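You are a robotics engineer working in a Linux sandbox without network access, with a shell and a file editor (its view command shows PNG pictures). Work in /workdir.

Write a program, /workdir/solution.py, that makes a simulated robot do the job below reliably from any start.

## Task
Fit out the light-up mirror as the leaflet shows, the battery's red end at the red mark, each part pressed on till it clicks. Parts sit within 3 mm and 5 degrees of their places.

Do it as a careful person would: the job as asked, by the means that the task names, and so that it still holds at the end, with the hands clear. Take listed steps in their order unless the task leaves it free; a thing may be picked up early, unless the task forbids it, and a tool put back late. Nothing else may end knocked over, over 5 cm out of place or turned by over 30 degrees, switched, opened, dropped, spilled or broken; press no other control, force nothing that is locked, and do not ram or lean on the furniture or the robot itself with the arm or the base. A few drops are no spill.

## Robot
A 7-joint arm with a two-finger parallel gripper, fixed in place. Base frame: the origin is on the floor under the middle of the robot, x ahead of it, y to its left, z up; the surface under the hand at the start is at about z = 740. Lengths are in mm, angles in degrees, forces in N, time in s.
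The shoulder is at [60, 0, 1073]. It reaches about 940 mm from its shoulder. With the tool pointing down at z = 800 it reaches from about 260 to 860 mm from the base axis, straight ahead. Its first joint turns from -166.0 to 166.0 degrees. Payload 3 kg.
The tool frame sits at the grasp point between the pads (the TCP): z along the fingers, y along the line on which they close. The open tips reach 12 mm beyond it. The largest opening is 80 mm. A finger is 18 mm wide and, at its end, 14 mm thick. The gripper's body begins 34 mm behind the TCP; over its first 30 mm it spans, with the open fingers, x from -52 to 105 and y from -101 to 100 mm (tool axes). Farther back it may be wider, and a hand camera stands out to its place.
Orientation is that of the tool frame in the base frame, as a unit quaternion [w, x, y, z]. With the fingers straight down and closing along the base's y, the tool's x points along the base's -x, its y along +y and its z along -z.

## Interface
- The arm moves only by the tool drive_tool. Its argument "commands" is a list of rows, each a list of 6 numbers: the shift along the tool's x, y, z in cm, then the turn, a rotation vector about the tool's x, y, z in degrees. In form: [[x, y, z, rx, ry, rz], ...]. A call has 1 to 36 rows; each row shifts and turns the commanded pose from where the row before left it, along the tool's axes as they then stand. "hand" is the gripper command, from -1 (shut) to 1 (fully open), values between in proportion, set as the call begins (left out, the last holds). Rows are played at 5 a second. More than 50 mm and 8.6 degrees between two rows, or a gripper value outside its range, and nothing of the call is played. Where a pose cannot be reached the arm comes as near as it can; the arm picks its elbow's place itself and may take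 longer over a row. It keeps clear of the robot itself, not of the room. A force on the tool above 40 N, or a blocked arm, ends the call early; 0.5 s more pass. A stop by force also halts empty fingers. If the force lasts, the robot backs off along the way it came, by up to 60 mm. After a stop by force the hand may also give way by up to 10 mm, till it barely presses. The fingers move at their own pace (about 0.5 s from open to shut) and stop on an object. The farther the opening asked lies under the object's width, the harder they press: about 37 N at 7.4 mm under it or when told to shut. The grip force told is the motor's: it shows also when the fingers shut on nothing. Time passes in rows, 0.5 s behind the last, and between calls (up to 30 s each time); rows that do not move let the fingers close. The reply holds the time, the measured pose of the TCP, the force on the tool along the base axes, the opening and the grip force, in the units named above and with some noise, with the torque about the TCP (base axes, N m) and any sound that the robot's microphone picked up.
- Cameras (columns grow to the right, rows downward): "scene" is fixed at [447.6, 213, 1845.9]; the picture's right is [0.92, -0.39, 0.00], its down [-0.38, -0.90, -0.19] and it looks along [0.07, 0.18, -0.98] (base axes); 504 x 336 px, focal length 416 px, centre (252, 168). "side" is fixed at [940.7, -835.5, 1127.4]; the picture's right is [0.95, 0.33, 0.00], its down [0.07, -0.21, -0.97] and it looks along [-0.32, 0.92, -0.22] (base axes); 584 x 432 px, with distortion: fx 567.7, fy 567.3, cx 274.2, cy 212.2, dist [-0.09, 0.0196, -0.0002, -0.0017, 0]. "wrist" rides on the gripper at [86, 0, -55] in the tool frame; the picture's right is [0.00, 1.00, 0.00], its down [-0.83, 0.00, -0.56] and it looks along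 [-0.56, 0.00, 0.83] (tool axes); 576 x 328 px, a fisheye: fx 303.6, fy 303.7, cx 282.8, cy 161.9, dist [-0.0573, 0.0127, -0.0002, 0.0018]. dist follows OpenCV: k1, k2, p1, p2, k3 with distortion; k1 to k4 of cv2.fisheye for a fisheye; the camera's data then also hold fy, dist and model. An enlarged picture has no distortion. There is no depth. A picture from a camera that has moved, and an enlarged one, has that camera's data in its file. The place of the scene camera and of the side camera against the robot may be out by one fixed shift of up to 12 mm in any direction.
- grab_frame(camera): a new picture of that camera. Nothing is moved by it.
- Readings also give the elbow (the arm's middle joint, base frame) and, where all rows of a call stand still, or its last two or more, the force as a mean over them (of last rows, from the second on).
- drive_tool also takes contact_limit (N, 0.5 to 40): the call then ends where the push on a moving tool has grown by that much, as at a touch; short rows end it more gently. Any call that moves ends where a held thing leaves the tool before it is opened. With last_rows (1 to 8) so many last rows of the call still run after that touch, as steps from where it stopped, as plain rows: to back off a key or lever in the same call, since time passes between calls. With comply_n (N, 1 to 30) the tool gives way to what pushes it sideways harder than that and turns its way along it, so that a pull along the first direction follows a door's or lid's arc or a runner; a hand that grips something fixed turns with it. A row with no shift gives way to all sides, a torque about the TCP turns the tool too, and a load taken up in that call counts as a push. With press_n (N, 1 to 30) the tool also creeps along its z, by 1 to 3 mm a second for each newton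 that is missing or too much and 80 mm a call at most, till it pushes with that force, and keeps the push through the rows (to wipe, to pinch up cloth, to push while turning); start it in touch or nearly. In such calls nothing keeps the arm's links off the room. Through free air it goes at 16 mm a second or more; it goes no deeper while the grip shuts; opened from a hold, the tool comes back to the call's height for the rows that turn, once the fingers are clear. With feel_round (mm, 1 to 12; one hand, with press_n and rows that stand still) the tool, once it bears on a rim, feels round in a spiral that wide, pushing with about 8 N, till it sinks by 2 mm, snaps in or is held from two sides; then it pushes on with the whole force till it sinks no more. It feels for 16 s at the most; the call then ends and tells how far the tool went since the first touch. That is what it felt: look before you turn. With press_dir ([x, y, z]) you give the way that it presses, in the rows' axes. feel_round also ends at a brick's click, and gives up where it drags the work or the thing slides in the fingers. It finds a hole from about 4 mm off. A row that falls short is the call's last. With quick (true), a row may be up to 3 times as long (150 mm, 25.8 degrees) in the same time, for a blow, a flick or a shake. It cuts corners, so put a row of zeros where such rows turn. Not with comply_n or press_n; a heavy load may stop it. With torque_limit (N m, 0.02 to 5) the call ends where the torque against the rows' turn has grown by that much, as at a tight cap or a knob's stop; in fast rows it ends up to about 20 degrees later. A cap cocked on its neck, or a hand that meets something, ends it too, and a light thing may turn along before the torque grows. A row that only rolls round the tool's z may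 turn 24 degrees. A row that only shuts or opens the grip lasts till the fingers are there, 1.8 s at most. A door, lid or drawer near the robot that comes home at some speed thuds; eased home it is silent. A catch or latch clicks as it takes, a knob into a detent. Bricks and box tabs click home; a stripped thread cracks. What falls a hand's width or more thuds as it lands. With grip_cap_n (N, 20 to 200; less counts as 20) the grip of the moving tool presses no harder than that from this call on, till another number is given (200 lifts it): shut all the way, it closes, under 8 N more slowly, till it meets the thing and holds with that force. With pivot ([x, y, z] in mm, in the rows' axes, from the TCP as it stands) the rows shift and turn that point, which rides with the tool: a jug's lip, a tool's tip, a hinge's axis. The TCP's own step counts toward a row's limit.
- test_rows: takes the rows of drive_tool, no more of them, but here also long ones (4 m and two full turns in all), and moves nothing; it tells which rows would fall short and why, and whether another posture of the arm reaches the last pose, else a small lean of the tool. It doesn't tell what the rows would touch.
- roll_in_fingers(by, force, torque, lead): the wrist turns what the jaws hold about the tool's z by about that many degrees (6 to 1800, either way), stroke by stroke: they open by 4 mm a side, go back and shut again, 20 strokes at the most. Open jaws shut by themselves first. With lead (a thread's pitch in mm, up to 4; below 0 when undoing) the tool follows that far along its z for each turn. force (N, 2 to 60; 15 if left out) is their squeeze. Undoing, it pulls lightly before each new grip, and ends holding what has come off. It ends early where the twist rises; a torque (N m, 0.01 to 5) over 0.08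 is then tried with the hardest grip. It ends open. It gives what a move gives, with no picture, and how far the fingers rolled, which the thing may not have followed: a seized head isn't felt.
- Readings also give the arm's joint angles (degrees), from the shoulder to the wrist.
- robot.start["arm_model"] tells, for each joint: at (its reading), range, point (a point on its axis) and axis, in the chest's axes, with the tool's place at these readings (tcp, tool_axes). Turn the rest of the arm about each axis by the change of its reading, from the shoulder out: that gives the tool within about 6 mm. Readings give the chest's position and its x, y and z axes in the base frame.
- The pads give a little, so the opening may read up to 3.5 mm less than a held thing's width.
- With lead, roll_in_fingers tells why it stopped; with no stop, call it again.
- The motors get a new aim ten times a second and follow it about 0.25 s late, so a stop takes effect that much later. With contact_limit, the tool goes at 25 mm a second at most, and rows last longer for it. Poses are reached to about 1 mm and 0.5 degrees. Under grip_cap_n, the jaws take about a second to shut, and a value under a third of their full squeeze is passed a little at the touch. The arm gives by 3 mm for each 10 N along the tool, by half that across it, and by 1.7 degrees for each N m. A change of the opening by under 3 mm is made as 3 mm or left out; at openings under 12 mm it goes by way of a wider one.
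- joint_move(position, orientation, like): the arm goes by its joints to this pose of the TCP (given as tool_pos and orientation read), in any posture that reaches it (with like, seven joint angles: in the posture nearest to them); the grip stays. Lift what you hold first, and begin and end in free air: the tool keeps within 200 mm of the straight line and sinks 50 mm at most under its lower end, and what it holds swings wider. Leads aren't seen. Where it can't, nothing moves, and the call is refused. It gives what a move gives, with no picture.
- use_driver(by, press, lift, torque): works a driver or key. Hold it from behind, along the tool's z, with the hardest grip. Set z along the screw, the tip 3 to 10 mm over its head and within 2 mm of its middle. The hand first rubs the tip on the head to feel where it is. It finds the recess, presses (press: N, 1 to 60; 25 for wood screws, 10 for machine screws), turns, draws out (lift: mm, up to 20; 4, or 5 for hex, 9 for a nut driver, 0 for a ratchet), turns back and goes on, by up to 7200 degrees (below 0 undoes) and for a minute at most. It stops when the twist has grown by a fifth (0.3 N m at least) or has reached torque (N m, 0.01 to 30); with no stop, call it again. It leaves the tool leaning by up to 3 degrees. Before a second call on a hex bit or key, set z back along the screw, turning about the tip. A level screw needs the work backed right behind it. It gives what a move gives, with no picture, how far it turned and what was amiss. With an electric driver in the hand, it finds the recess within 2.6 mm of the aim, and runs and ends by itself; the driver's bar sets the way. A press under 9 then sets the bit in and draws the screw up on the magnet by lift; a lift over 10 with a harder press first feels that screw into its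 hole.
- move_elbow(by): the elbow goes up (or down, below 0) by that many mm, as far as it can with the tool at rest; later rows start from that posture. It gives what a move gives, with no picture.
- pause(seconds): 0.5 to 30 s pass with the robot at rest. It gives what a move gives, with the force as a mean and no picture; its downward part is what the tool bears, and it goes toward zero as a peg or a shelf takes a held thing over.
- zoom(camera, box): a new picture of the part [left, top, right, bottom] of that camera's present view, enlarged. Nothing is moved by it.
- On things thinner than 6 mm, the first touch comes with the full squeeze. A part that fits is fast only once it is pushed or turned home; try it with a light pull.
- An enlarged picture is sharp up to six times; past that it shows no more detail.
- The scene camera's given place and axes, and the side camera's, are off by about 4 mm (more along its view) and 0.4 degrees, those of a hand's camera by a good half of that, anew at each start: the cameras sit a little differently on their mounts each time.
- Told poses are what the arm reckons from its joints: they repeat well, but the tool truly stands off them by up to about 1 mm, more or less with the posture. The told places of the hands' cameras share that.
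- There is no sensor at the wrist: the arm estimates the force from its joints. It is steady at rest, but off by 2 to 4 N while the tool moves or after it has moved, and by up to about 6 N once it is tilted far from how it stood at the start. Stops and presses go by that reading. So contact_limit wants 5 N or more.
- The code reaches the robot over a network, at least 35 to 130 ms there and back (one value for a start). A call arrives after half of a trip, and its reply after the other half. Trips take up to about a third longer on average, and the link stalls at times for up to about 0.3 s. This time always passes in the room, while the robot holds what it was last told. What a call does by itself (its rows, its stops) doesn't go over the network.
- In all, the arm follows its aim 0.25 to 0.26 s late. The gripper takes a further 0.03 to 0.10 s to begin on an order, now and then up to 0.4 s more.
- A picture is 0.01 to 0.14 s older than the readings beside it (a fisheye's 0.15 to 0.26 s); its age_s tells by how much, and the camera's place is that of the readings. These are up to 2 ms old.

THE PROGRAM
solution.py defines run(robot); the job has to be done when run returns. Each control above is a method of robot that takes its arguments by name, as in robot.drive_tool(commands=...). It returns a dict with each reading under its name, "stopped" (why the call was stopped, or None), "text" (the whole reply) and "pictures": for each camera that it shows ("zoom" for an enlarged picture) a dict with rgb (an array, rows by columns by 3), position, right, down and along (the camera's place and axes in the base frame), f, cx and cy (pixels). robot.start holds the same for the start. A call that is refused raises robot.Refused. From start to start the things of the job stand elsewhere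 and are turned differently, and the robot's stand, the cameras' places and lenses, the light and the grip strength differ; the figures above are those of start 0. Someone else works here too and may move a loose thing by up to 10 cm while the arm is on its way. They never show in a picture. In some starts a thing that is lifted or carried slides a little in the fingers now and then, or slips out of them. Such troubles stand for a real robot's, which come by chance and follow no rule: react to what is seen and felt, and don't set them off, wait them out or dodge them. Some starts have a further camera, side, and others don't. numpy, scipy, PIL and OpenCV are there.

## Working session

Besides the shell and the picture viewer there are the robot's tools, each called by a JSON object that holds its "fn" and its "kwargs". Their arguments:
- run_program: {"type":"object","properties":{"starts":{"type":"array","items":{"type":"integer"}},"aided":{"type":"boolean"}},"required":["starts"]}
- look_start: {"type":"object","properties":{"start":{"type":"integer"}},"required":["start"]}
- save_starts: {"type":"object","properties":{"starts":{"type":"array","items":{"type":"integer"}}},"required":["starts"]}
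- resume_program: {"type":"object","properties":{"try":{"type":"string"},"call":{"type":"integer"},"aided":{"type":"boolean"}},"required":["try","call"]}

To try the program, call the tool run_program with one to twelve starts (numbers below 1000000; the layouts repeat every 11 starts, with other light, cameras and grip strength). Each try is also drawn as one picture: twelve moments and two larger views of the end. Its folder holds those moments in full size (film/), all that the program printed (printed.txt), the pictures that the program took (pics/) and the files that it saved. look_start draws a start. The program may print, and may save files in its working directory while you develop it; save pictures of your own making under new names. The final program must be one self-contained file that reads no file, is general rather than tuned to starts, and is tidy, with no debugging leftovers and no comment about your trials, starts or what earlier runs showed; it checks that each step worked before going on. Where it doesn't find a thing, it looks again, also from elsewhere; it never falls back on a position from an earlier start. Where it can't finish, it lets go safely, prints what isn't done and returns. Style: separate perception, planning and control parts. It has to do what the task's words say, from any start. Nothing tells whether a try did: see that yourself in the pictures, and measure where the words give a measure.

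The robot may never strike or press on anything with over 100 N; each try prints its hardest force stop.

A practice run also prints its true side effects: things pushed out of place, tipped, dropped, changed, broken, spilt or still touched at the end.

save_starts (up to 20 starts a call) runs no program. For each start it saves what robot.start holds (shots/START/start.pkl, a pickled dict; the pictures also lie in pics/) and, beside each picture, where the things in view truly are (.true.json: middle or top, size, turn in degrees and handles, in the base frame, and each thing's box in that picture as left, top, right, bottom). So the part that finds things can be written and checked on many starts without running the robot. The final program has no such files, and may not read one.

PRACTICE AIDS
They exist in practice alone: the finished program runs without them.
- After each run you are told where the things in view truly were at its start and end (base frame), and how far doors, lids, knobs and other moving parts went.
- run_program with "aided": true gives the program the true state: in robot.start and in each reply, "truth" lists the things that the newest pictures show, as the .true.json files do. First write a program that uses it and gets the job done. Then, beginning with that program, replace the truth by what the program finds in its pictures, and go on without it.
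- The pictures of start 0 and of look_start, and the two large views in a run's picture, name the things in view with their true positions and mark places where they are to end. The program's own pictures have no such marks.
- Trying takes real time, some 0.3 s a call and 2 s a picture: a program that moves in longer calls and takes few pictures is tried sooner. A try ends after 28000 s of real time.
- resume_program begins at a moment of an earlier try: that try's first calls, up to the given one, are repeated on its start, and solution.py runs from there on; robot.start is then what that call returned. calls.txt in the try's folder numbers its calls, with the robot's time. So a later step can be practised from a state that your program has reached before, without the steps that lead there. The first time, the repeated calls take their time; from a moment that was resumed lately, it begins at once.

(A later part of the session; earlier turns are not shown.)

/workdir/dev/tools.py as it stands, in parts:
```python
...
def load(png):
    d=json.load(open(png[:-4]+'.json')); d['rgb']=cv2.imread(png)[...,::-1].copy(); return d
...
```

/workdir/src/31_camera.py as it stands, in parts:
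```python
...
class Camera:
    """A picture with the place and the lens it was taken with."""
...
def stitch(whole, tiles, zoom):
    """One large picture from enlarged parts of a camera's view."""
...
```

{"fn": "run_program", "kwargs": {"starts": [1,4,5,6,8,9,14,18,21,23]}}

```text
start 1: the program ran to its end; ended at 3 s after 11 calls; force stops 0; side effects: none; picture: runs/018_start1/film.png
truly, at the start (base frame, mm): mirror frame middle [483.0, 350.0, 759.0], turned -116.0 degrees; plug-in lamp middle [541.0, 46.0, 748.0], turned 152.0 degrees; frosted globe middle [259.0, 443.0, 758.0], turned 133.0 degrees; plug-in lamp middle [832.0, 87.0, 748.0], turned 158.0 degrees; frosted globe middle [414.0, 592.0, 758.0], turned 24.0 degrees; plug-in lamp middle [848.0, 258.0, 748.0], turned -179.0 degrees; frosted globe middle [169.0, 660.0, 758.0], turned -45.0 degrees; plug-in lamp middle [658.0, -53.0, 748.0], turned 40.0 degrees; frosted globe middle [291.0, 526.0, 758.0], turned 153.0 degrees; plug-in lamp middle [630.0, 33.0, 748.0], turned 31.0 degrees; frosted globe middle [325.0, 606.0, 758.0], turned -52.0 degrees; plug-in lamp middle [592.0, 166.0, 748.0], turned 93.0 degrees; frosted globe middle [165.0, 466.0, 758.0], turned -33.0 degrees; plug-in lamp middle [601.0, 88.0, 748.0], turned -82.0 degrees; frosted globe middle [356.0, 680.0, 758.0], turned 126.0 degrees; plug-in lamp middle [705.0, -33.0, 748.0], turned -137.0 degrees
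truly, at the end (base frame, mm): mirror frame middle [483.0, 350.0, 759.0], turned -116.0 degrees; plug-in lamp middle [541.0, 46.0, 748.0], turned 152.0 degrees; frosted globe middle [259.0, 443.0, 758.0], turned 133.0 degrees; plug-in lamp middle [832.0, 87.0, 748.0], turned 158.0 degrees; frosted globe middle [414.0, 592.0, 758.0], turned 24.0 degrees; plug-in lamp middle [848.0, 258.0, 748.0], turned -179.0 degrees; frosted globe middle [169.0, 660.0, 758.0], turned -45.0 degrees; plug-in lamp middle [658.0, -53.0, 748.0], turned 40.0 degrees; frosted globe middle [291.0, 526.0, 758.0], turned 153.0 degrees; plug-in lamp middle [630.0, 33.0, 748.0], turned 31.0 degrees; frosted globe middle [325.0, 606.0, 758.0], turned -52.0 degrees; plug-in lamp middle [592.0, 166.0, 748.0], turned 93.0 degrees; frosted globe middle [165.0, 466.0, 758.0], turned -33.0 degrees; plug-in lamp middle [601.0, 88.0, 748.0], turned -82.0 degrees; frosted globe middle [356.0, 680.0, 758.0], turned 126.0 degrees; plug-in lamp middle [705.0, -33.0, 748.0], turned -137.0 degrees
mid 41 from 28 to -19 0.0
[-1.3, -23.2, -17.9, 149.7, -9.0, 52.9, 34.7] [-20. -22.   1. 150.   0.  52.  27.] [-0.7  0.2  0.3] 1.3073256015777588
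3.860499858856201

start 4: the program ran to its end; ended at 5 s after 11 calls; force stops 0; side effects: none; picture: runs/018_start4/film.png
truly, at the start (base frame, mm): mirror frame middle [396.0, 396.0, 759.0], turned -45.0 degrees; plug-in lamp middle [625.0, 141.0, 748.0], turned -113.0 degrees; frosted globe middle [485.0, 563.0, 758.0], turned -51.0 degrees; plug-in lamp middle [808.0, 314.0, 748.0], turned 49.0 degrees; frosted globe middle [222.0, 604.0, 758.0], turned -108.0 degrees; plug-in lamp middle [556.0, 523.0, 748.0], turned -126.0 degrees; frosted globe middle [111.0, 678.0, 758.0], turned -126.0 degrees; plug-in lamp middle [536.0, 8.0, 748.0], turned 143.0 degrees; frosted globe middle [258.0, 811.0, 758.0], turned -97.0 degrees; plug-in lamp middle [733.0, 299.0, 748.0], turned 86.0 degrees; frosted globe middle [199.0, 515.0, 758.0], turned -177.0 degrees; plug-in lamp middle [474.0, 183.0, 748.0], turned -132.0 degrees; frosted globe middle [318.0, 634.0, 758.0], turned -57.0 degrees; plug-in lamp middle [788.0, 156.0, 748.0], turned -116.0 degrees; frosted globe middle [305.0, 236.0, 758.0], turned -29.0 degrees; plug-in lamp middle [631.0, 72.0, 748.0], turned -151.0 degrees
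truly, at the end (base frame, mm): mirror frame middle [396.0, 396.0, 759.0], turned -45.0 degrees; plug-in lamp middle [625.0, 141.0, 748.0], turned -113.0 degrees; frosted globe middle [485.0, 563.0, 758.0], turned -51.0 degrees; plug-in lamp middle [808.0, 314.0, 748.0], turned 49.0 degrees; frosted globe middle [222.0, 604.0, 758.0], turned -108.0 degrees; plug-in lamp middle [556.0, 523.0, 748.0], turned -126.0 degrees; frosted globe middle [111.0, 678.0, 758.0], turned -126.0 degrees; plug-in lamp middle [536.0, 8.0, 748.0], turned 143.0 degrees; frosted globe middle [258.0, 811.0, 758.0], turned -97.0 degrees; plug-in lamp middle [733.0, 299.0, 748.0], turned 86.0 degrees; frosted globe middle [199.0, 515.0, 758.0], turned -177.0 degrees; plug-in lamp middle [474.0, 183.0, 748.0], turned -132.0 degrees; frosted globe middle [318.0, 634.0, 758.0], turned -57.0 degrees; plug-in lamp middle [788.0, 156.0, 748.0], turned -116.0 degrees; frosted globe middle [305.0, 236.0, 758.0], turned -29.0 degrees; plug-in lamp middle [631.0, 72.0, 748.0], turned -151.0 degrees
mid 50 from 66 to 120 0.0
[162.1, -29.9, -43.2, 148.8, -24.1, 56.5, 84.3] [101. -23.  18. 150.   9.  53.  59.] [10.2  5.   0.3] 2.3566091060638428
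5.178125619888306

start 5: the program ran to its end; ended at 3 s after 11 calls; force stops 0; side effects: none; picture: runs/018_start5/film.png
truly, at the start (base frame, mm): mirror frame middle [461.0, 399.0, 759.0], turned -142.0 degrees; plug-in lamp middle [814.0, 137.0, 748.0], turned 6.0 degrees; frosted globe middle [74.0, 689.0, 758.0], turned 166.0 degrees; plug-in lamp middle [479.0, 18.0, 748.0], turned 13.0 degrees; frosted globe middle [264.0, 571.0, 758.0], turned -159.0 degrees; plug-in lamp middle [577.0, 159.0, 748.0], turned 31.0 degrees; frosted globe middle [212.0, 479.0, 758.0], turned -167.0 degrees; plug-in lamp middle [398.0, 121.0, 748.0], turned 13.0 degrees; frosted globe middle [156.0, 387.0, 758.0], turned 66.0 degrees; plug-in lamp middle [665.0, 18.0, 748.0], turned -32.0 degrees; frosted globe middle [152.0, 611.0, 758.0], turned -29.0 degrees; plug-in lamp middle [570.0, -7.0, 748.0], turned 92.0 degrees; frosted globe middle [396.0, 754.0, 758.0], turned -114.0 degrees; plug-in lamp middle [530.0, 179.0, 748.0], turned 162.0 degrees; frosted globe middle [351.0, 600.0, 758.0], turned 34.0 degrees; plug-in lamp middle [498.0, 124.0, 748.0], turned 86.0 degrees
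truly, at the end (base frame, mm): mirror frame middle [461.0, 399.0, 759.0], turned -142.0 degrees; plug-in lamp middle [814.0, 137.0, 748.0], turned 6.0 degrees; frosted globe middle [74.0, 689.0, 758.0], turned 166.0 degrees; plug-in lamp middle [479.0, 18.0, 748.0], turned 13.0 degrees; frosted globe middle [264.0, 571.0, 758.0], turned -159.0 degrees; plug-in lamp middle [577.0, 159.0, 748.0], turned 31.0 degrees; frosted globe middle [212.0, 479.0, 758.0], turned -167.0 degrees; plug-in lamp middle [398.0, 121.0, 748.0], turned 13.0 degrees; frosted globe middle [156.0, 387.0, 758.0], turned 66.0 degrees; plug-in lamp middle [665.0, 18.0, 748.0], turned -32.0 degrees; frosted globe middle [152.0, 611.0, 758.0], turned -29.0 degrees; plug-in lamp middle [570.0, -7.0, 748.0], turned 92.0 degrees; frosted globe middle [396.0, 754.0, 758.0], turned -114.0 degrees; plug-in lamp middle [530.0, 179.0, 748.0], turned 162.0 degrees; frosted globe middle [351.0, 600.0, 758.0], turned 34.0 degrees; plug-in lamp middle [498.0, 124.0, 748.0], turned 86.0 degrees
mid 43 from 39 to -17 0.004
[5.9, -23.6, -22.5, 149.3, -11.0, 53.4, 47.0] [-18. -22.   1. 150.   1.  52.  38.] [ 0.1 -0.8  0.2] 1.478464126586914
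4.117679834365845

start 6: the program ran to its end; ended at 2 s after 11 calls; force stops 0; side effects: none; picture: runs/018_start6/film.png
truly, at the start (base frame, mm): mirror frame middle [526.0, 304.0, 759.0], turned -55.0 degrees; plug-in lamp middle [856.0, 175.0, 748.0], turned -165.0 degrees; frosted globe middle [247.0, 356.0, 758.0], turned -86.0 degrees; plug-in lamp middle [425.0, 119.0, 748.0], turned -114.0 degrees; frosted globe middle [398.0, 593.0, 758.0], turned 50.0 degrees; plug-in lamp middle [693.0, -56.0, 748.0], turned 102.0 degrees; frosted globe middle [212.0, 624.0, 758.0], turned -169.0 degrees; plug-in lamp middle [797.0, 6.0, 748.0], turned -39.0 degrees; frosted globe middle [311.0, 396.0, 758.0], turned 125.0 degrees; plug-in lamp middle [784.0, 325.0, 748.0], turned -20.0 degrees; frosted globe middle [249.0, 474.0, 758.0], turned 27.0 degrees; plug-in lamp middle [867.0, 13.0, 748.0], turned -100.0 degrees; frosted globe middle [434.0, 705.0, 758.0], turned 74.0 degrees; plug-in lamp middle [710.0, 28.0, 748.0], turned -65.0 degrees; frosted globe middle [160.0, 391.0, 758.0], turned 167.0 degrees; plug-in lamp middle [771.0, -36.0, 748.0], turned -27.0 degrees
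truly, at the end (base frame, mm): mirror frame middle [526.0, 304.0, 759.0], turned -55.0 degrees; plug-in lamp middle [856.0, 175.0, 748.0], turned -165.0 degrees; frosted globe middle [247.0, 356.0, 758.0], turned -86.0 degrees; plug-in lamp middle [425.0, 119.0, 748.0], turned -114.0 degrees; frosted globe middle [398.0, 593.0, 758.0], turned 50.0 degrees; plug-in lamp middle [693.0, -56.0, 748.0], turned 102.0 degrees; frosted globe middle [212.0, 624.0, 758.0], turned -169.0 degrees; plug-in lamp middle [797.0, 6.0, 748.0], turned -39.0 degrees; frosted globe middle [311.0, 396.0, 758.0], turned 125.0 degrees; plug-in lamp middle [784.0, 325.0, 748.0], turned -20.0 degrees; frosted globe middle [249.0, 474.0, 758.0], turned 27.0 degrees; plug-in lamp middle [867.0, 13.0, 748.0], turned -100.0 degrees; frosted globe middle [434.0, 705.0, 758.0], turned 74.0 degrees; plug-in lamp middle [710.0, 28.0, 748.0], turned -65.0 degrees; frosted globe middle [160.0, 391.0, 758.0], turned 167.0 degrees; plug-in lamp middle [771.0, -36.0, 748.0], turned -27.0 degrees
mid 36 from 3 to -4 0.0
[-1.9, -22.1, -2.4, 150.0, -1.0, 52.0, 3.5] [ -4. -22.   0. 150.   0.  52.   3.] [-0.4  0.1 -0.8] 0.7200777530670166
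3.2758700847625732

start 8: the program ran to its end; ended at 3 s after 11 calls; force stops 0; side effects: none; picture: runs/018_start8/film.png
truly, at the start (base frame, mm): mirror frame middle [396.0, 467.0, 759.0], turned -45.0 degrees; plug-in lamp middle [774.0, 203.0, 748.0], turned -79.0 degrees; frosted globe middle [277.0, 725.0, 758.0], turned 113.0 degrees; plug-in lamp middle [518.0, 80.0, 748.0], turned -103.0 degrees; frosted globe middle [246.0, 592.0, 758.0], turned -116.0 degrees; plug-in lamp middle [721.0, 120.0, 748.0], turned 5.0 degrees; frosted globe middle [253.0, 840.0, 758.0], turned 126.0 degrees; plug-in lamp middle [489.0, 120.0, 748.0], turned -26.0 degrees; frosted globe middle [212.0, 393.0, 758.0], turned 77.0 degrees; plug-in lamp middle [531.0, 237.0, 748.0], turned -142.0 degrees; frosted globe middle [174.0, 637.0, 758.0], turned -67.0 degrees; plug-in lamp middle [554.0, 202.0, 748.0], turned -104.0 degrees; frosted globe middle [142.0, 712.0, 758.0], turned 35.0 degrees; plug-in lamp middle [450.0, 222.0, 748.0], turned -101.0 degrees; frosted globe middle [81.0, 566.0, 758.0], turned 25.0 degrees; plug-in lamp middle [611.0, 435.0, 748.0], turned 49.0 degrees
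truly, at the end (base frame, mm): mirror frame middle [396.0, 467.0, 759.0], turned -45.0 degrees; plug-in lamp middle [774.0, 203.0, 748.0], turned -79.0 degrees; frosted globe middle [277.0, 725.0, 758.0], turned 113.0 degrees; plug-in lamp middle [518.0, 80.0, 748.0], turned -103.0 degrees; frosted globe middle [246.0, 592.0, 758.0], turned -116.0 degrees; plug-in lamp middle [721.0, 120.0, 748.0], turned 5.0 degrees; frosted globe middle [253.0, 840.0, 758.0], turned 126.0 degrees; plug-in lamp middle [489.0, 120.0, 748.0], turned -26.0 degrees; frosted globe middle [212.0, 393.0, 758.0], turned 77.0 degrees; plug-in lamp middle [531.0, 237.0, 748.0], turned -142.0 degrees; frosted globe middle [174.0, 637.0, 758.0], turned -67.0 degrees; plug-in lamp middle [554.0, 202.0, 748.0], turned -104.0 degrees; frosted globe middle [142.0, 712.0, 758.0], turned 35.0 degrees; plug-in lamp middle [450.0, 222.0, 748.0], turned -101.0 degrees; frosted globe middle [81.0, 566.0, 758.0], turned 25.0 degrees; plug-in lamp middle [611.0, 435.0, 748.0], turned 49.0 degrees
mid 50 from 22 to 10 0.0
[14.8, -22.1, -4.9, 149.8, -2.3, 52.3, 23.9] [  9. -22.   0. 150.   0.  52.  22.] [-0.1  0.1 -0.3] 0.8838162422180176
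3.5896341800689697

start 9: the program ran to its end; ended at 4 s after 11 calls; force stops 0; side effects: none; picture: runs/018_start9/film.png
truly, at the start (base frame, mm): mirror frame middle [589.0, -108.0, 759.0], turned -91.0 degrees; plug-in lamp middle [714.0, -380.0, 748.0], turned 100.0 degrees; frosted globe middle [696.0, 111.0, 758.0], turned 145.0 degrees; plug-in lamp middle [450.0, -419.0, 748.0], turned -169.0 degrees; frosted globe middle [714.0, 182.0, 758.0], turned -107.0 degrees; plug-in lamp middle [363.0, -393.0, 748.0], turned 156.0 degrees; frosted globe middle [423.0, 131.0, 758.0], turned 158.0 degrees; plug-in lamp middle [353.0, -314.0, 748.0], turned 130.0 degrees; frosted globe middle [451.0, 215.0, 758.0], turned -72.0 degrees; plug-in lamp middle [484.0, -298.0, 748.0], turned -117.0 degrees; frosted globe middle [389.0, 32.0, 758.0], turned -101.0 degrees; plug-in lamp middle [701.0, -292.0, 748.0], turned 22.0 degrees; frosted globe middle [594.0, 366.0, 758.0], turned 139.0 degrees; plug-in lamp middle [526.0, -479.0, 748.0], turned -28.0 degrees; frosted globe middle [530.0, 112.0, 758.0], turned 63.0 degrees; plug-in lamp middle [411.0, -159.0, 748.0], turned -143.0 degrees
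truly, at the end (base frame, mm): mirror frame middle [589.0, -108.0, 759.0], turned -91.0 degrees; plug-in lamp middle [714.0, -380.0, 748.0], turned 100.0 degrees; frosted globe middle [696.0, 111.0, 758.0], turned 145.0 degrees; plug-in lamp middle [450.0, -419.0, 748.0], turned -169.0 degrees; frosted globe middle [714.0, 182.0, 758.0], turned -107.0 degrees; plug-in lamp middle [363.0, -393.0, 748.0], turned 156.0 degrees; frosted globe middle [423.0, 131.0, 758.0], turned 158.0 degrees; plug-in lamp middle [353.0, -314.0, 748.0], turned 130.0 degrees; frosted globe middle [451.0, 215.0, 758.0], turned -72.0 degrees; plug-in lamp middle [484.0, -298.0, 748.0], turned -117.0 degrees; frosted globe middle [389.0, 32.0, 758.0], turned -101.0 degrees; plug-in lamp middle [701.0, -292.0, 748.0], turned 22.0 degrees; frosted globe middle [594.0, 366.0, 758.0], turned 139.0 degrees; plug-in lamp middle [526.0, -479.0, 748.0], turned -28.0 degrees; frosted globe middle [530.0, 112.0, 758.0], turned 63.0 degrees; plug-in lamp middle [411.0, -159.0, 748.0], turned -143.0 degrees
mid -9 from 38 to 71 0.0
[55.5, -22.8, 15.8, 149.5, 7.7, 52.9, 32.2] [ 69. -22.   3. 150.   1.  52.  37.] [0.  0.  0.1] 1.333418607711792
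4.025372743606567

start 14: the program ran to its end; ended at 4 s after 11 calls; force stops 0; side effects: none; picture: runs/018_start14/film.png
truly, at the start (base frame, mm): mirror frame middle [416.0, 292.0, 759.0], turned -34.0 degrees; plug-in lamp middle [493.0, 38.0, 748.0], turned -8.0 degrees; frosted globe middle [370.0, 535.0, 763.0], turned -40.0 degrees; plug-in lamp middle [569.0, 83.0, 748.0], turned -99.0 degrees; frosted globe middle [530.0, 488.0, 758.0], turned -154.0 degrees; plug-in lamp middle [583.0, 409.0, 748.0], turned 14.0 degrees; frosted globe middle [302.0, 719.0, 758.0], turned 99.0 degrees; plug-in lamp middle [611.0, 143.0, 748.0], turned 166.0 degrees; frosted globe middle [309.0, 558.0, 758.0], turned 143.0 degrees; plug-in lamp middle [877.0, 227.0, 748.0], turned 41.0 degrees; frosted globe middle [346.0, 626.0, 758.0], turned 156.0 degrees; plug-in lamp middle [873.0, 135.0, 748.0], turned 165.0 degrees; frosted globe middle [452.0, 569.0, 758.0], turned 80.0 degrees; plug-in lamp middle [652.0, 359.0, 748.0], turned -11.0 degrees; frosted globe middle [280.0, 467.0, 758.0], turned -116.0 degrees; plug-in lamp middle [642.0, 95.0, 748.0], turned 59.0 degrees
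truly, at the end (base frame, mm): mirror frame middle [416.0, 292.0, 759.0], turned -34.0 degrees; plug-in lamp middle [493.0, 38.0, 748.0], turned -8.0 degrees; frosted globe middle [370.0, 535.0, 763.0], turned -40.0 degrees; plug-in lamp middle [569.0, 83.0, 748.0], turned -99.0 degrees; frosted globe middle [530.0, 488.0, 758.0], turned -154.0 degrees; plug-in lamp middle [583.0, 409.0, 748.0], turned 14.0 degrees; frosted globe middle [302.0, 719.0, 758.0], turned 99.0 degrees; plug-in lamp middle [611.0, 143.0, 748.0], turned 166.0 degrees; frosted globe middle [309.0, 558.0, 758.0], turned 143.0 degrees; plug-in lamp middle [877.0, 227.0, 748.0], turned 41.0 degrees; frosted globe middle [346.0, 626.0, 758.0], turned 156.0 degrees; plug-in lamp middle [873.0, 135.0, 748.0], turned 165.0 degrees; frosted globe middle [452.0, 569.0, 758.0], turned 80.0 degrees; plug-in lamp middle [652.0, 359.0, 748.0], turned -11.0 degrees; frosted globe middle [280.0, 467.0, 758.0], turned -116.0 degrees; plug-in lamp middle [642.0, 95.0, 748.0], turned 59.0 degrees
mid 45 from 90 to 115 0.0
[133.9, -23.2, -18.6, 149.6, -9.3, 53.1, 97.1] [ 92. -24.  23. 150.  11.  53.  81.] [-0.1 -1.1  0.1] 1.674921989440918
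4.584367752075195

start 18: the program ran to its end; ended at 2 s after 11 calls; force stops 0; side effects: none; picture: runs/018_start18/film.png
truly, at the start (base frame, mm): mirror frame middle [680.0, 31.0, 759.0], turned 174.0 degrees; plug-in lamp middle [462.0, -215.0, 748.0], turned -96.0 degrees; frosted globe middle [829.0, 278.0, 758.0], turned -114.0 degrees; plug-in lamp middle [601.0, -460.0, 748.0], turned -121.0 degrees; frosted globe middle [782.0, 366.0, 758.0], turned -71.0 degrees; plug-in lamp middle [488.0, -265.0, 748.0], turned 42.0 degrees; frosted globe middle [545.0, 371.0, 758.0], turned 145.0 degrees; plug-in lamp middle [794.0, -361.0, 748.0], turned 4.0 degrees; frosted globe middle [425.0, -13.0, 758.0], turned -35.0 degrees; plug-in lamp middle [511.0, -159.0, 748.0], turned 134.0 degrees; frosted globe middle [459.0, 184.0, 758.0], turned 142.0 degrees; plug-in lamp middle [552.0, -404.0, 748.0], turned -153.0 degrees; frosted globe middle [555.0, 224.0, 758.0], turned -148.0 degrees; plug-in lamp middle [644.0, -147.0, 748.0], turned 173.0 degrees; frosted globe middle [678.0, 311.0, 758.0], turned -6.0 degrees; plug-in lamp middle [711.0, -197.0, 748.0], turned 61.0 degrees
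truly, at the end (base frame, mm): mirror frame middle [680.0, 31.0, 759.0], turned 174.0 degrees; plug-in lamp middle [462.0, -215.0, 748.0], turned -96.0 degrees; frosted globe middle [829.0, 278.0, 758.0], turned -114.0 degrees; plug-in lamp middle [601.0, -460.0, 748.0], turned -121.0 degrees; frosted globe middle [782.0, 366.0, 758.0], turned -71.0 degrees; plug-in lamp middle [488.0, -265.0, 748.0], turned 42.0 degrees; frosted globe middle [545.0, 371.0, 758.0], turned 145.0 degrees; plug-in lamp middle [794.0, -361.0, 748.0], turned 4.0 degrees; frosted globe middle [425.0, -13.0, 758.0], turned -35.0 degrees; plug-in lamp middle [511.0, -159.0, 748.0], turned 134.0 degrees; frosted globe middle [459.0, 184.0, 758.0], turned 142.0 degrees; plug-in lamp middle [552.0, -404.0, 748.0], turned -153.0 degrees; frosted globe middle [555.0, 224.0, 758.0], turned -148.0 degrees; plug-in lamp middle [644.0, -147.0, 748.0], turned 173.0 degrees; frosted globe middle [678.0, 311.0, 758.0], turned -6.0 degrees; plug-in lamp middle [711.0, -197.0, 748.0], turned 61.0 degrees
mid -3 from 52 to 57 0.004
[54.0, -22.2, 3.2, 150.0, 1.5, 52.0, 50.4] [ 54. -22.   3. 150.   2.  52.  50.] [-0.1  0.3  0. ] 0.8177797794342041
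3.503528118133545

start 21: the program ran to its end; ended at 5 s after 11 calls; force stops 0; side effects: none; picture: runs/018_start21/film.png
truly, at the start (base frame, mm): mirror frame middle [431.0, 361.0, 759.0], turned -45.0 degrees; plug-in lamp middle [703.0, -50.0, 748.0], turned -100.0 degrees; frosted globe middle [213.0, 654.0, 758.0], turned -137.0 degrees; plug-in lamp middle [486.0, 125.0, 748.0], turned -116.0 degrees; frosted globe middle [479.0, 636.0, 758.0], turned -42.0 degrees; plug-in lamp middle [810.0, 126.0, 748.0], turned 4.0 degrees; frosted globe middle [391.0, 720.0, 758.0], turned -14.0 degrees; plug-in lamp middle [780.0, 41.0, 748.0], turned 177.0 degrees; frosted globe middle [193.0, 427.0, 758.0], turned 114.0 degrees; plug-in lamp middle [430.0, 99.0, 748.0], turned 138.0 degrees; frosted globe middle [210.0, 513.0, 758.0], turned 35.0 degrees; plug-in lamp middle [625.0, 299.0, 748.0], turned -56.0 degrees; frosted globe middle [244.0, 575.0, 758.0], turned -71.0 degrees; plug-in lamp middle [502.0, 25.0, 748.0], turned -110.0 degrees; frosted globe middle [107.0, 495.0, 758.0], turned -99.0 degrees; plug-in lamp middle [537.0, 209.0, 748.0], turned 177.0 degrees
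truly, at the end (base frame, mm): mirror frame middle [431.0, 361.0, 759.0], turned -45.0 degrees; plug-in lamp middle [703.0, -50.0, 748.0], turned -100.0 degrees; frosted globe middle [213.0, 654.0, 758.0], turned -137.0 degrees; plug-in lamp middle [486.0, 125.0, 748.0], turned -116.0 degrees; frosted globe middle [479.0, 636.0, 758.0], turned -42.0 degrees; plug-in lamp middle [810.0, 126.0, 748.0], turned 4.0 degrees; frosted globe middle [391.0, 720.0, 758.0], turned -14.0 degrees; plug-in lamp middle [780.0, 41.0, 748.0], turned 177.0 degrees; frosted globe middle [193.0, 427.0, 758.0], turned 114.0 degrees; plug-in lamp middle [430.0, 99.0, 748.0], turned 138.0 degrees; frosted globe middle [210.0, 513.0, 758.0], turned 35.0 degrees; plug-in lamp middle [625.0, 299.0, 748.0], turned -56.0 degrees; frosted globe middle [244.0, 575.0, 758.0], turned -71.0 degrees; plug-in lamp middle [502.0, 25.0, 748.0], turned -110.0 degrees; frosted globe middle [107.0, 495.0, 758.0], turned -99.0 degrees; plug-in lamp middle [537.0, 209.0, 748.0], turned 177.0 degrees
mid 51 from 61 to 121 0.0
[157.0, -28.2, -39.0, 149.1, -21.2, 55.5, 78.2] [103. -23.  18. 150.   9.  53.  54.] [24.6 13.1  0.1] 2.273437738418579
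4.987258672714233

start 23: the program ran to its end; ended at 4 s after 11 calls; force stops 0; side effects: none; picture: runs/018_start23/film.png
truly, at the start (base frame, mm): mirror frame middle [483.0, 350.0, 759.0], turned -116.0 degrees; plug-in lamp middle [541.0, 46.0, 748.0], turned 152.0 degrees; frosted globe middle [259.0, 443.0, 758.0], turned 133.0 degrees; plug-in lamp middle [832.0, 87.0, 748.0], turned 158.0 degrees; frosted globe middle [414.0, 592.0, 758.0], turned 24.0 degrees; plug-in lamp middle [848.0, 258.0, 748.0], turned -179.0 degrees; frosted globe middle [169.0, 660.0, 758.0], turned -45.0 degrees; plug-in lamp middle [658.0, -53.0, 748.0], turned 40.0 degrees; frosted globe middle [291.0, 526.0, 758.0], turned 153.0 degrees; plug-in lamp middle [630.0, 33.0, 748.0], turned 31.0 degrees; frosted globe middle [325.0, 606.0, 758.0], turned -52.0 degrees; plug-in lamp middle [592.0, 166.0, 748.0], turned 93.0 degrees; frosted globe middle [165.0, 466.0, 758.0], turned -33.0 degrees; plug-in lamp middle [601.0, 88.0, 748.0], turned -82.0 degrees; frosted globe middle [356.0, 680.0, 758.0], turned 126.0 degrees; plug-in lamp middle [705.0, -33.0, 748.0], turned -137.0 degrees
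truly, at the end (base frame, mm): mirror frame middle [483.0, 350.0, 759.0], turned -116.0 degrees; plug-in lamp middle [541.0, 46.0, 748.0], turned 152.0 degrees; frosted globe middle [259.0, 443.0, 758.0], turned 133.0 degrees; plug-in lamp middle [832.0, 87.0, 748.0], turned 158.0 degrees; frosted globe middle [414.0, 592.0, 758.0], turned 24.0 degrees; plug-in lamp middle [848.0, 258.0, 748.0], turned -179.0 degrees; frosted globe middle [169.0, 660.0, 758.0], turned -45.0 degrees; plug-in lamp middle [658.0, -53.0, 748.0], turned 40.0 degrees; frosted globe middle [291.0, 526.0, 758.0], turned 153.0 degrees; plug-in lamp middle [630.0, 33.0, 748.0], turned 31.0 degrees; frosted globe middle [325.0, 606.0, 758.0], turned -52.0 degrees; plug-in lamp middle [592.0, 166.0, 748.0], turned 93.0 degrees; frosted globe middle [165.0, 466.0, 758.0], turned -33.0 degrees; plug-in lamp middle [601.0, 88.0, 748.0], turned -82.0 degrees; frosted globe middle [356.0, 680.0, 758.0], turned 126.0 degrees; plug-in lamp middle [705.0, -33.0, 748.0], turned -137.0 degrees
mid 42 from 60 to 102 0.0
[83.1, -23.3, 18.9, 149.7, 9.2, 52.8, 52.9] [ 91. -22.  11. 150.   5.  52.  56.] [-0.2 -0.4 -0.2] 1.4162042140960693
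4.514824151992798
```

```bash
cd /workdir && cat > dev/lib.py <<'E'
import pickle,sys,glob,json,time,os
def src(*names):
    for f in sorted(glob.glob('/workdir/src/*.py')):
        if not names or os.path.basename(f)[:2] in names: exec(compile(open(f).read(),f,'exec'),sys._getframe(1).f_globals)
def save(f,im):
    import cv2, numpy as np
    cv2.imwrite(f,np.ascontiguousarray(im[...,::-1]))
def grid(ims,cols):
    import numpy as np
    h=max(i.shape[0] for i in ims); w=max(i.shape[1] for i in ims)
    out=np.zeros((h*((len(ims)+cols-1)//cols),w*cols,3),np.uint8)
    for k,i in enumerate(ims): out[k//cols*h:k//cols*h+i.shape[0],k%cols*w:k%cols*w+i.shape[1]]=i
    return out
E
cat > dev/t2.py <<'E'
from lib import *; src('10','31')
ims=[]
for d in sorted(glob.glob('/workdir/runs/018_*')):
    s=pickle.load(open(d+'/survey.pkl','rb')); c=stitch(Camera(s['whole']),[Camera(t) for t in s['tiles']],3)
    ims.append(c.rgb); print(d, s['tiles'][0]['f']/s['whole']['f'])
save('/workdir/m1.png',ims[2]); save('/workdir/m2.png',grid([cv2.resize(i,None,fx=.33,fy=.33,interpolation=cv2.INTER_AREA) for i in ims],4))
E
cd dev; python3 t2.py
```

```text
/workdir/runs/018_start1 2.8990737783455764
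/workdir/runs/018_start14 2.898852727698431
/workdir/runs/018_start18 2.899170389278877
/workdir/runs/018_start21 2.8984822934232715
/workdir/runs/018_start23 2.899071358748778
/workdir/runs/018_start4 2.8990625000000003
/workdir/runs/018_start5 2.899453219927096
/workdir/runs/018_start6 2.8987443227357734
/workdir/runs/018_start8 2.899218071242398
/workdir/runs/018_start9 2.8989455184534267
```

View /workdir/m1.png

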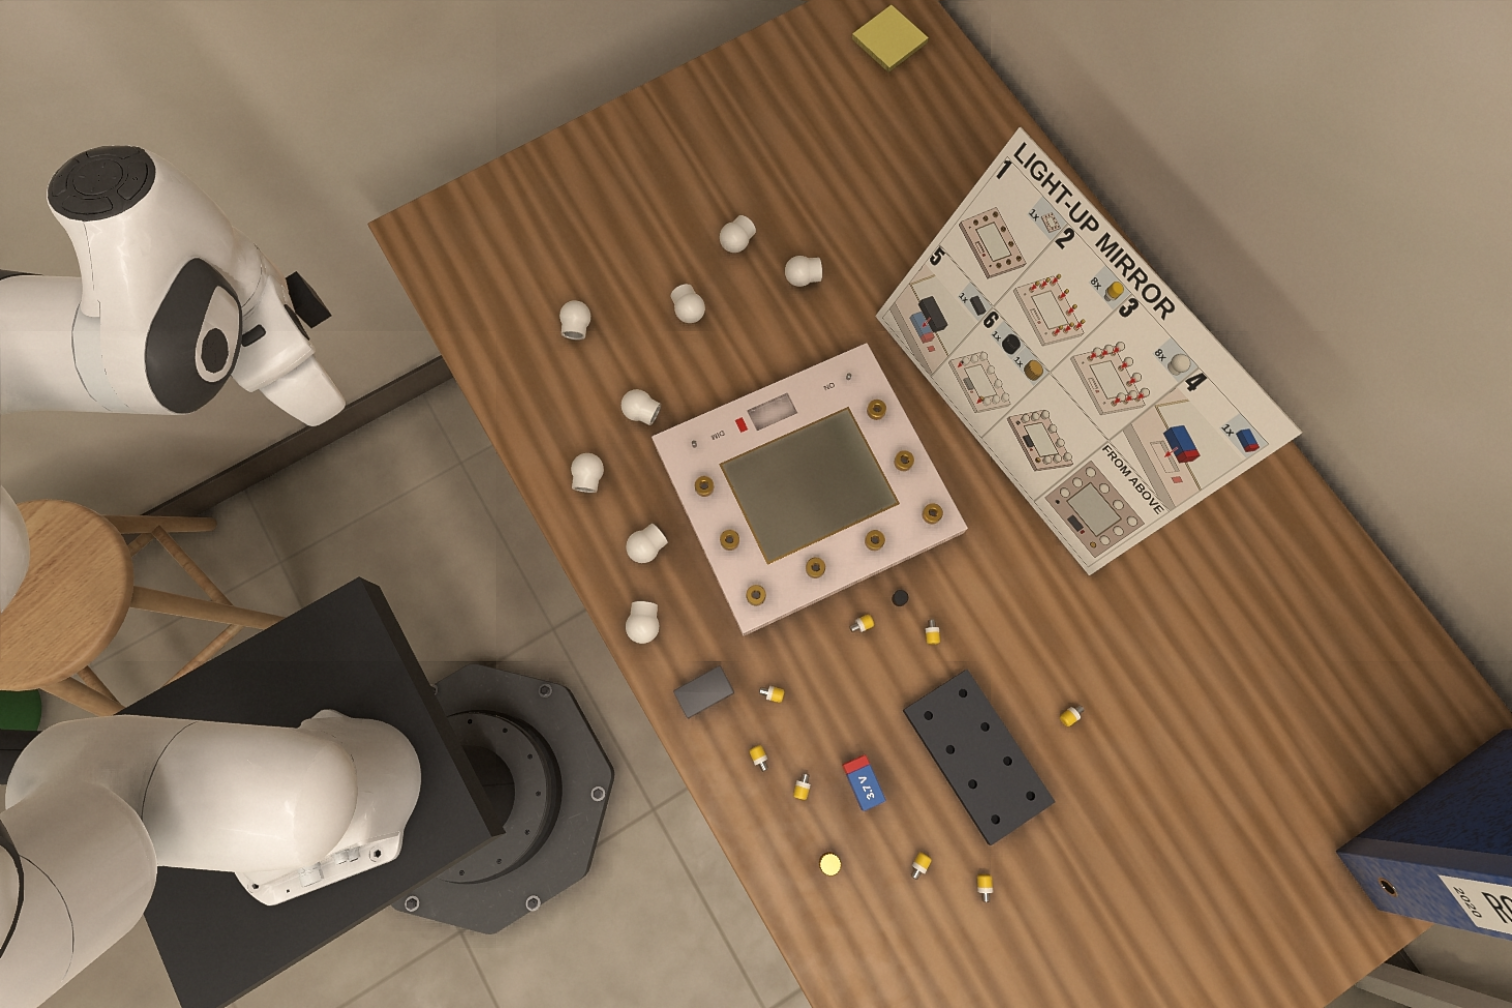

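View /workdir/m2.png

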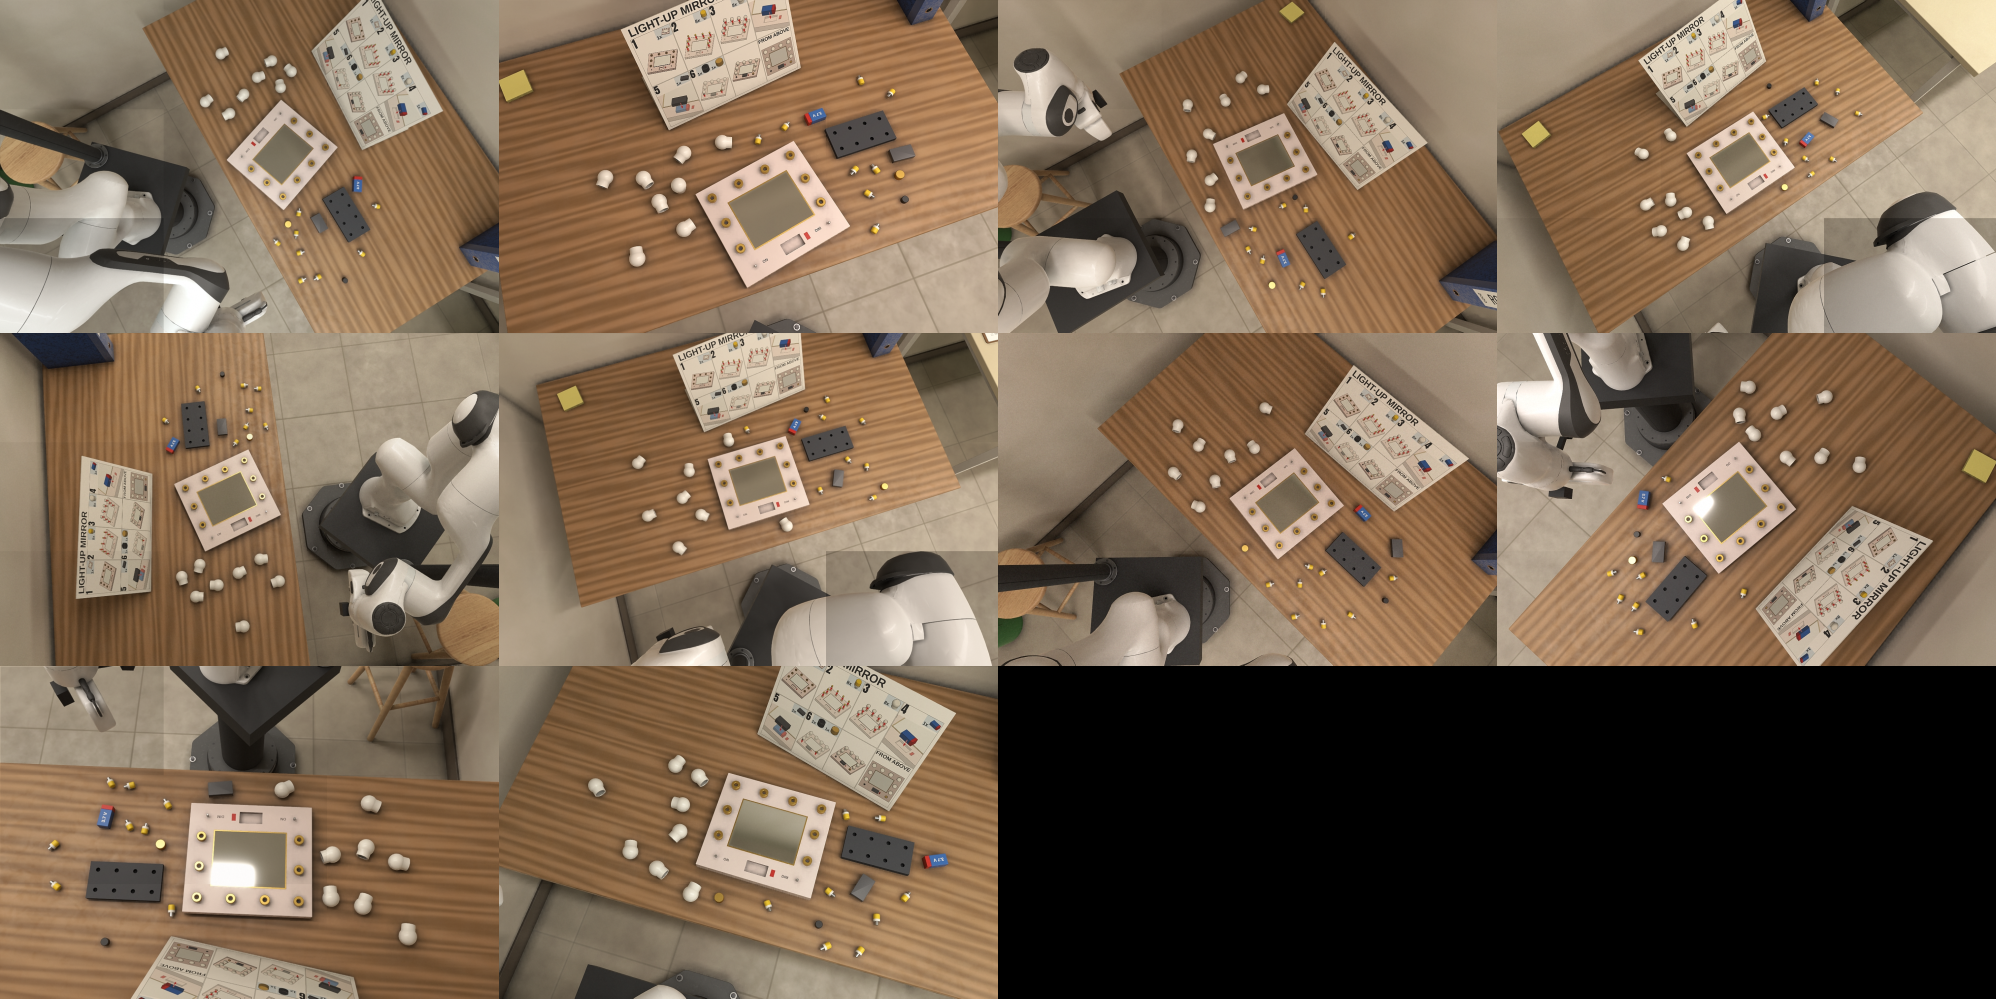

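```bash
cd /workdir/dev && cat > t3.py <<'E'
from lib import *; src('10','31')
ims=[]
for d in sorted(glob.glob('/workdir/runs/018_*')):
    s=pickle.load(open(d+'/survey.pkl','rb')); c=stitch(Camera(s['whole']),[Camera(t) for t in s['tiles']],3)
    L=np.log(cv2.GaussianBlur(c.rgb.astype(np.float32),(0,0),1)+8); u=L[...,0]-L[...,1]; v=L[...,1]-L[...,2]
    w8=np.clip((u+v)*250,0,255).astype(np.uint8); th,m=cv2.threshold(w8,0,1,cv2.THRESH_OTSU)
    m=cv2.morphologyEx(m,cv2.MORPH_OPEN,np.ones((15,15))); n,lab,st,_=cv2.connectedComponentsWithStats(m); wood=lab==1+st[1:,4].argmax()
    hull=cv2.fillConvexPoly(np.zeros_like(m),cv2.convexHull(np.argwhere(wood)[:,::-1].astype(np.int32)),1)>0
    u0,v0,l0=np.median(u[wood]),np.median(v[wood]),np.median(L[...,1][wood])
    wh=hull&~wood&(L[...,1]>l0+.4)&(u<v); print(d[-8:],'otsu %.2f wood %.2f %.2f %.2f'%(th/250,u0,v0,l0),'white %.2f %.2f %.2f'%(np.median(u[wh])-u0,np.median(v[wh])-v0,np.median(L[...,1][wh])-l0), np.percentile((u+v)[wood]-u0-v0,[.5,5,95]).round(2))
    im=np.full((400,400,3),255,np.uint8); x=np.clip(((u-u0)[hull]*200+200).astype(int),0,399); y=np.clip((260-(v-v0)[hull]*200).astype(int),0,399)
    H=np.zeros((400,400)); np.add.at(H,(y,x),1); S=np.zeros((400,400,3)); np.add.at(S,(y,x),c.rgb[hull]); k=H>1; im[k]=S[k]/H[k,None]
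    for g in range(0,400,40): im[g+20,::4]=0; im[::4,g]=0
    ims.append(im)
save('/workdir/m1.png',grid(ims,5))
E
python3 t3.py
```

```text
8_start1 otsu 0.37 wood 0.26 0.35 4.72 white -0.22 -0.25 0.54 [-0.2  -0.14  0.07]
_start14 otsu 0.46 wood 0.32 0.37 4.71 white -0.23 -0.26 0.61 [-0.19 -0.14  0.07]
_start18 otsu 0.46 wood 0.31 0.38 4.63 white -0.23 -0.26 0.60 [-0.2  -0.14  0.07]
_start21 otsu 0.42 wood 0.29 0.37 4.73 white -0.23 -0.26 0.63 [-0.22 -0.16  0.07]
_start23 otsu 0.43 wood 0.29 0.38 4.63 white -0.22 -0.24 0.56 [-0.2  -0.15  0.08]
8_start4 otsu 0.44 wood 0.30 0.38 4.70 white -0.23 -0.26 0.62 [-0.2  -0.15  0.07]
8_start5 otsu 0.46 wood 0.32 0.37 4.64 white -0.23 -0.26 0.61 [-0.19 -0.14  0.08]
8_start6 otsu 0.41 wood 0.30 0.35 4.63 white -0.22 -0.24 0.61 [-0.21 -0.17  0.08]
8_start8 otsu 0.41 wood 0.27 0.32 4.70 white -0.20 -0.21 0.52 [-0.16 -0.11  0.12]
8_start9 otsu 0.42 wood 0.28 0.37 4.69 white -0.22 -0.26 0.57 [-0.18 -0.13  0.07]
```

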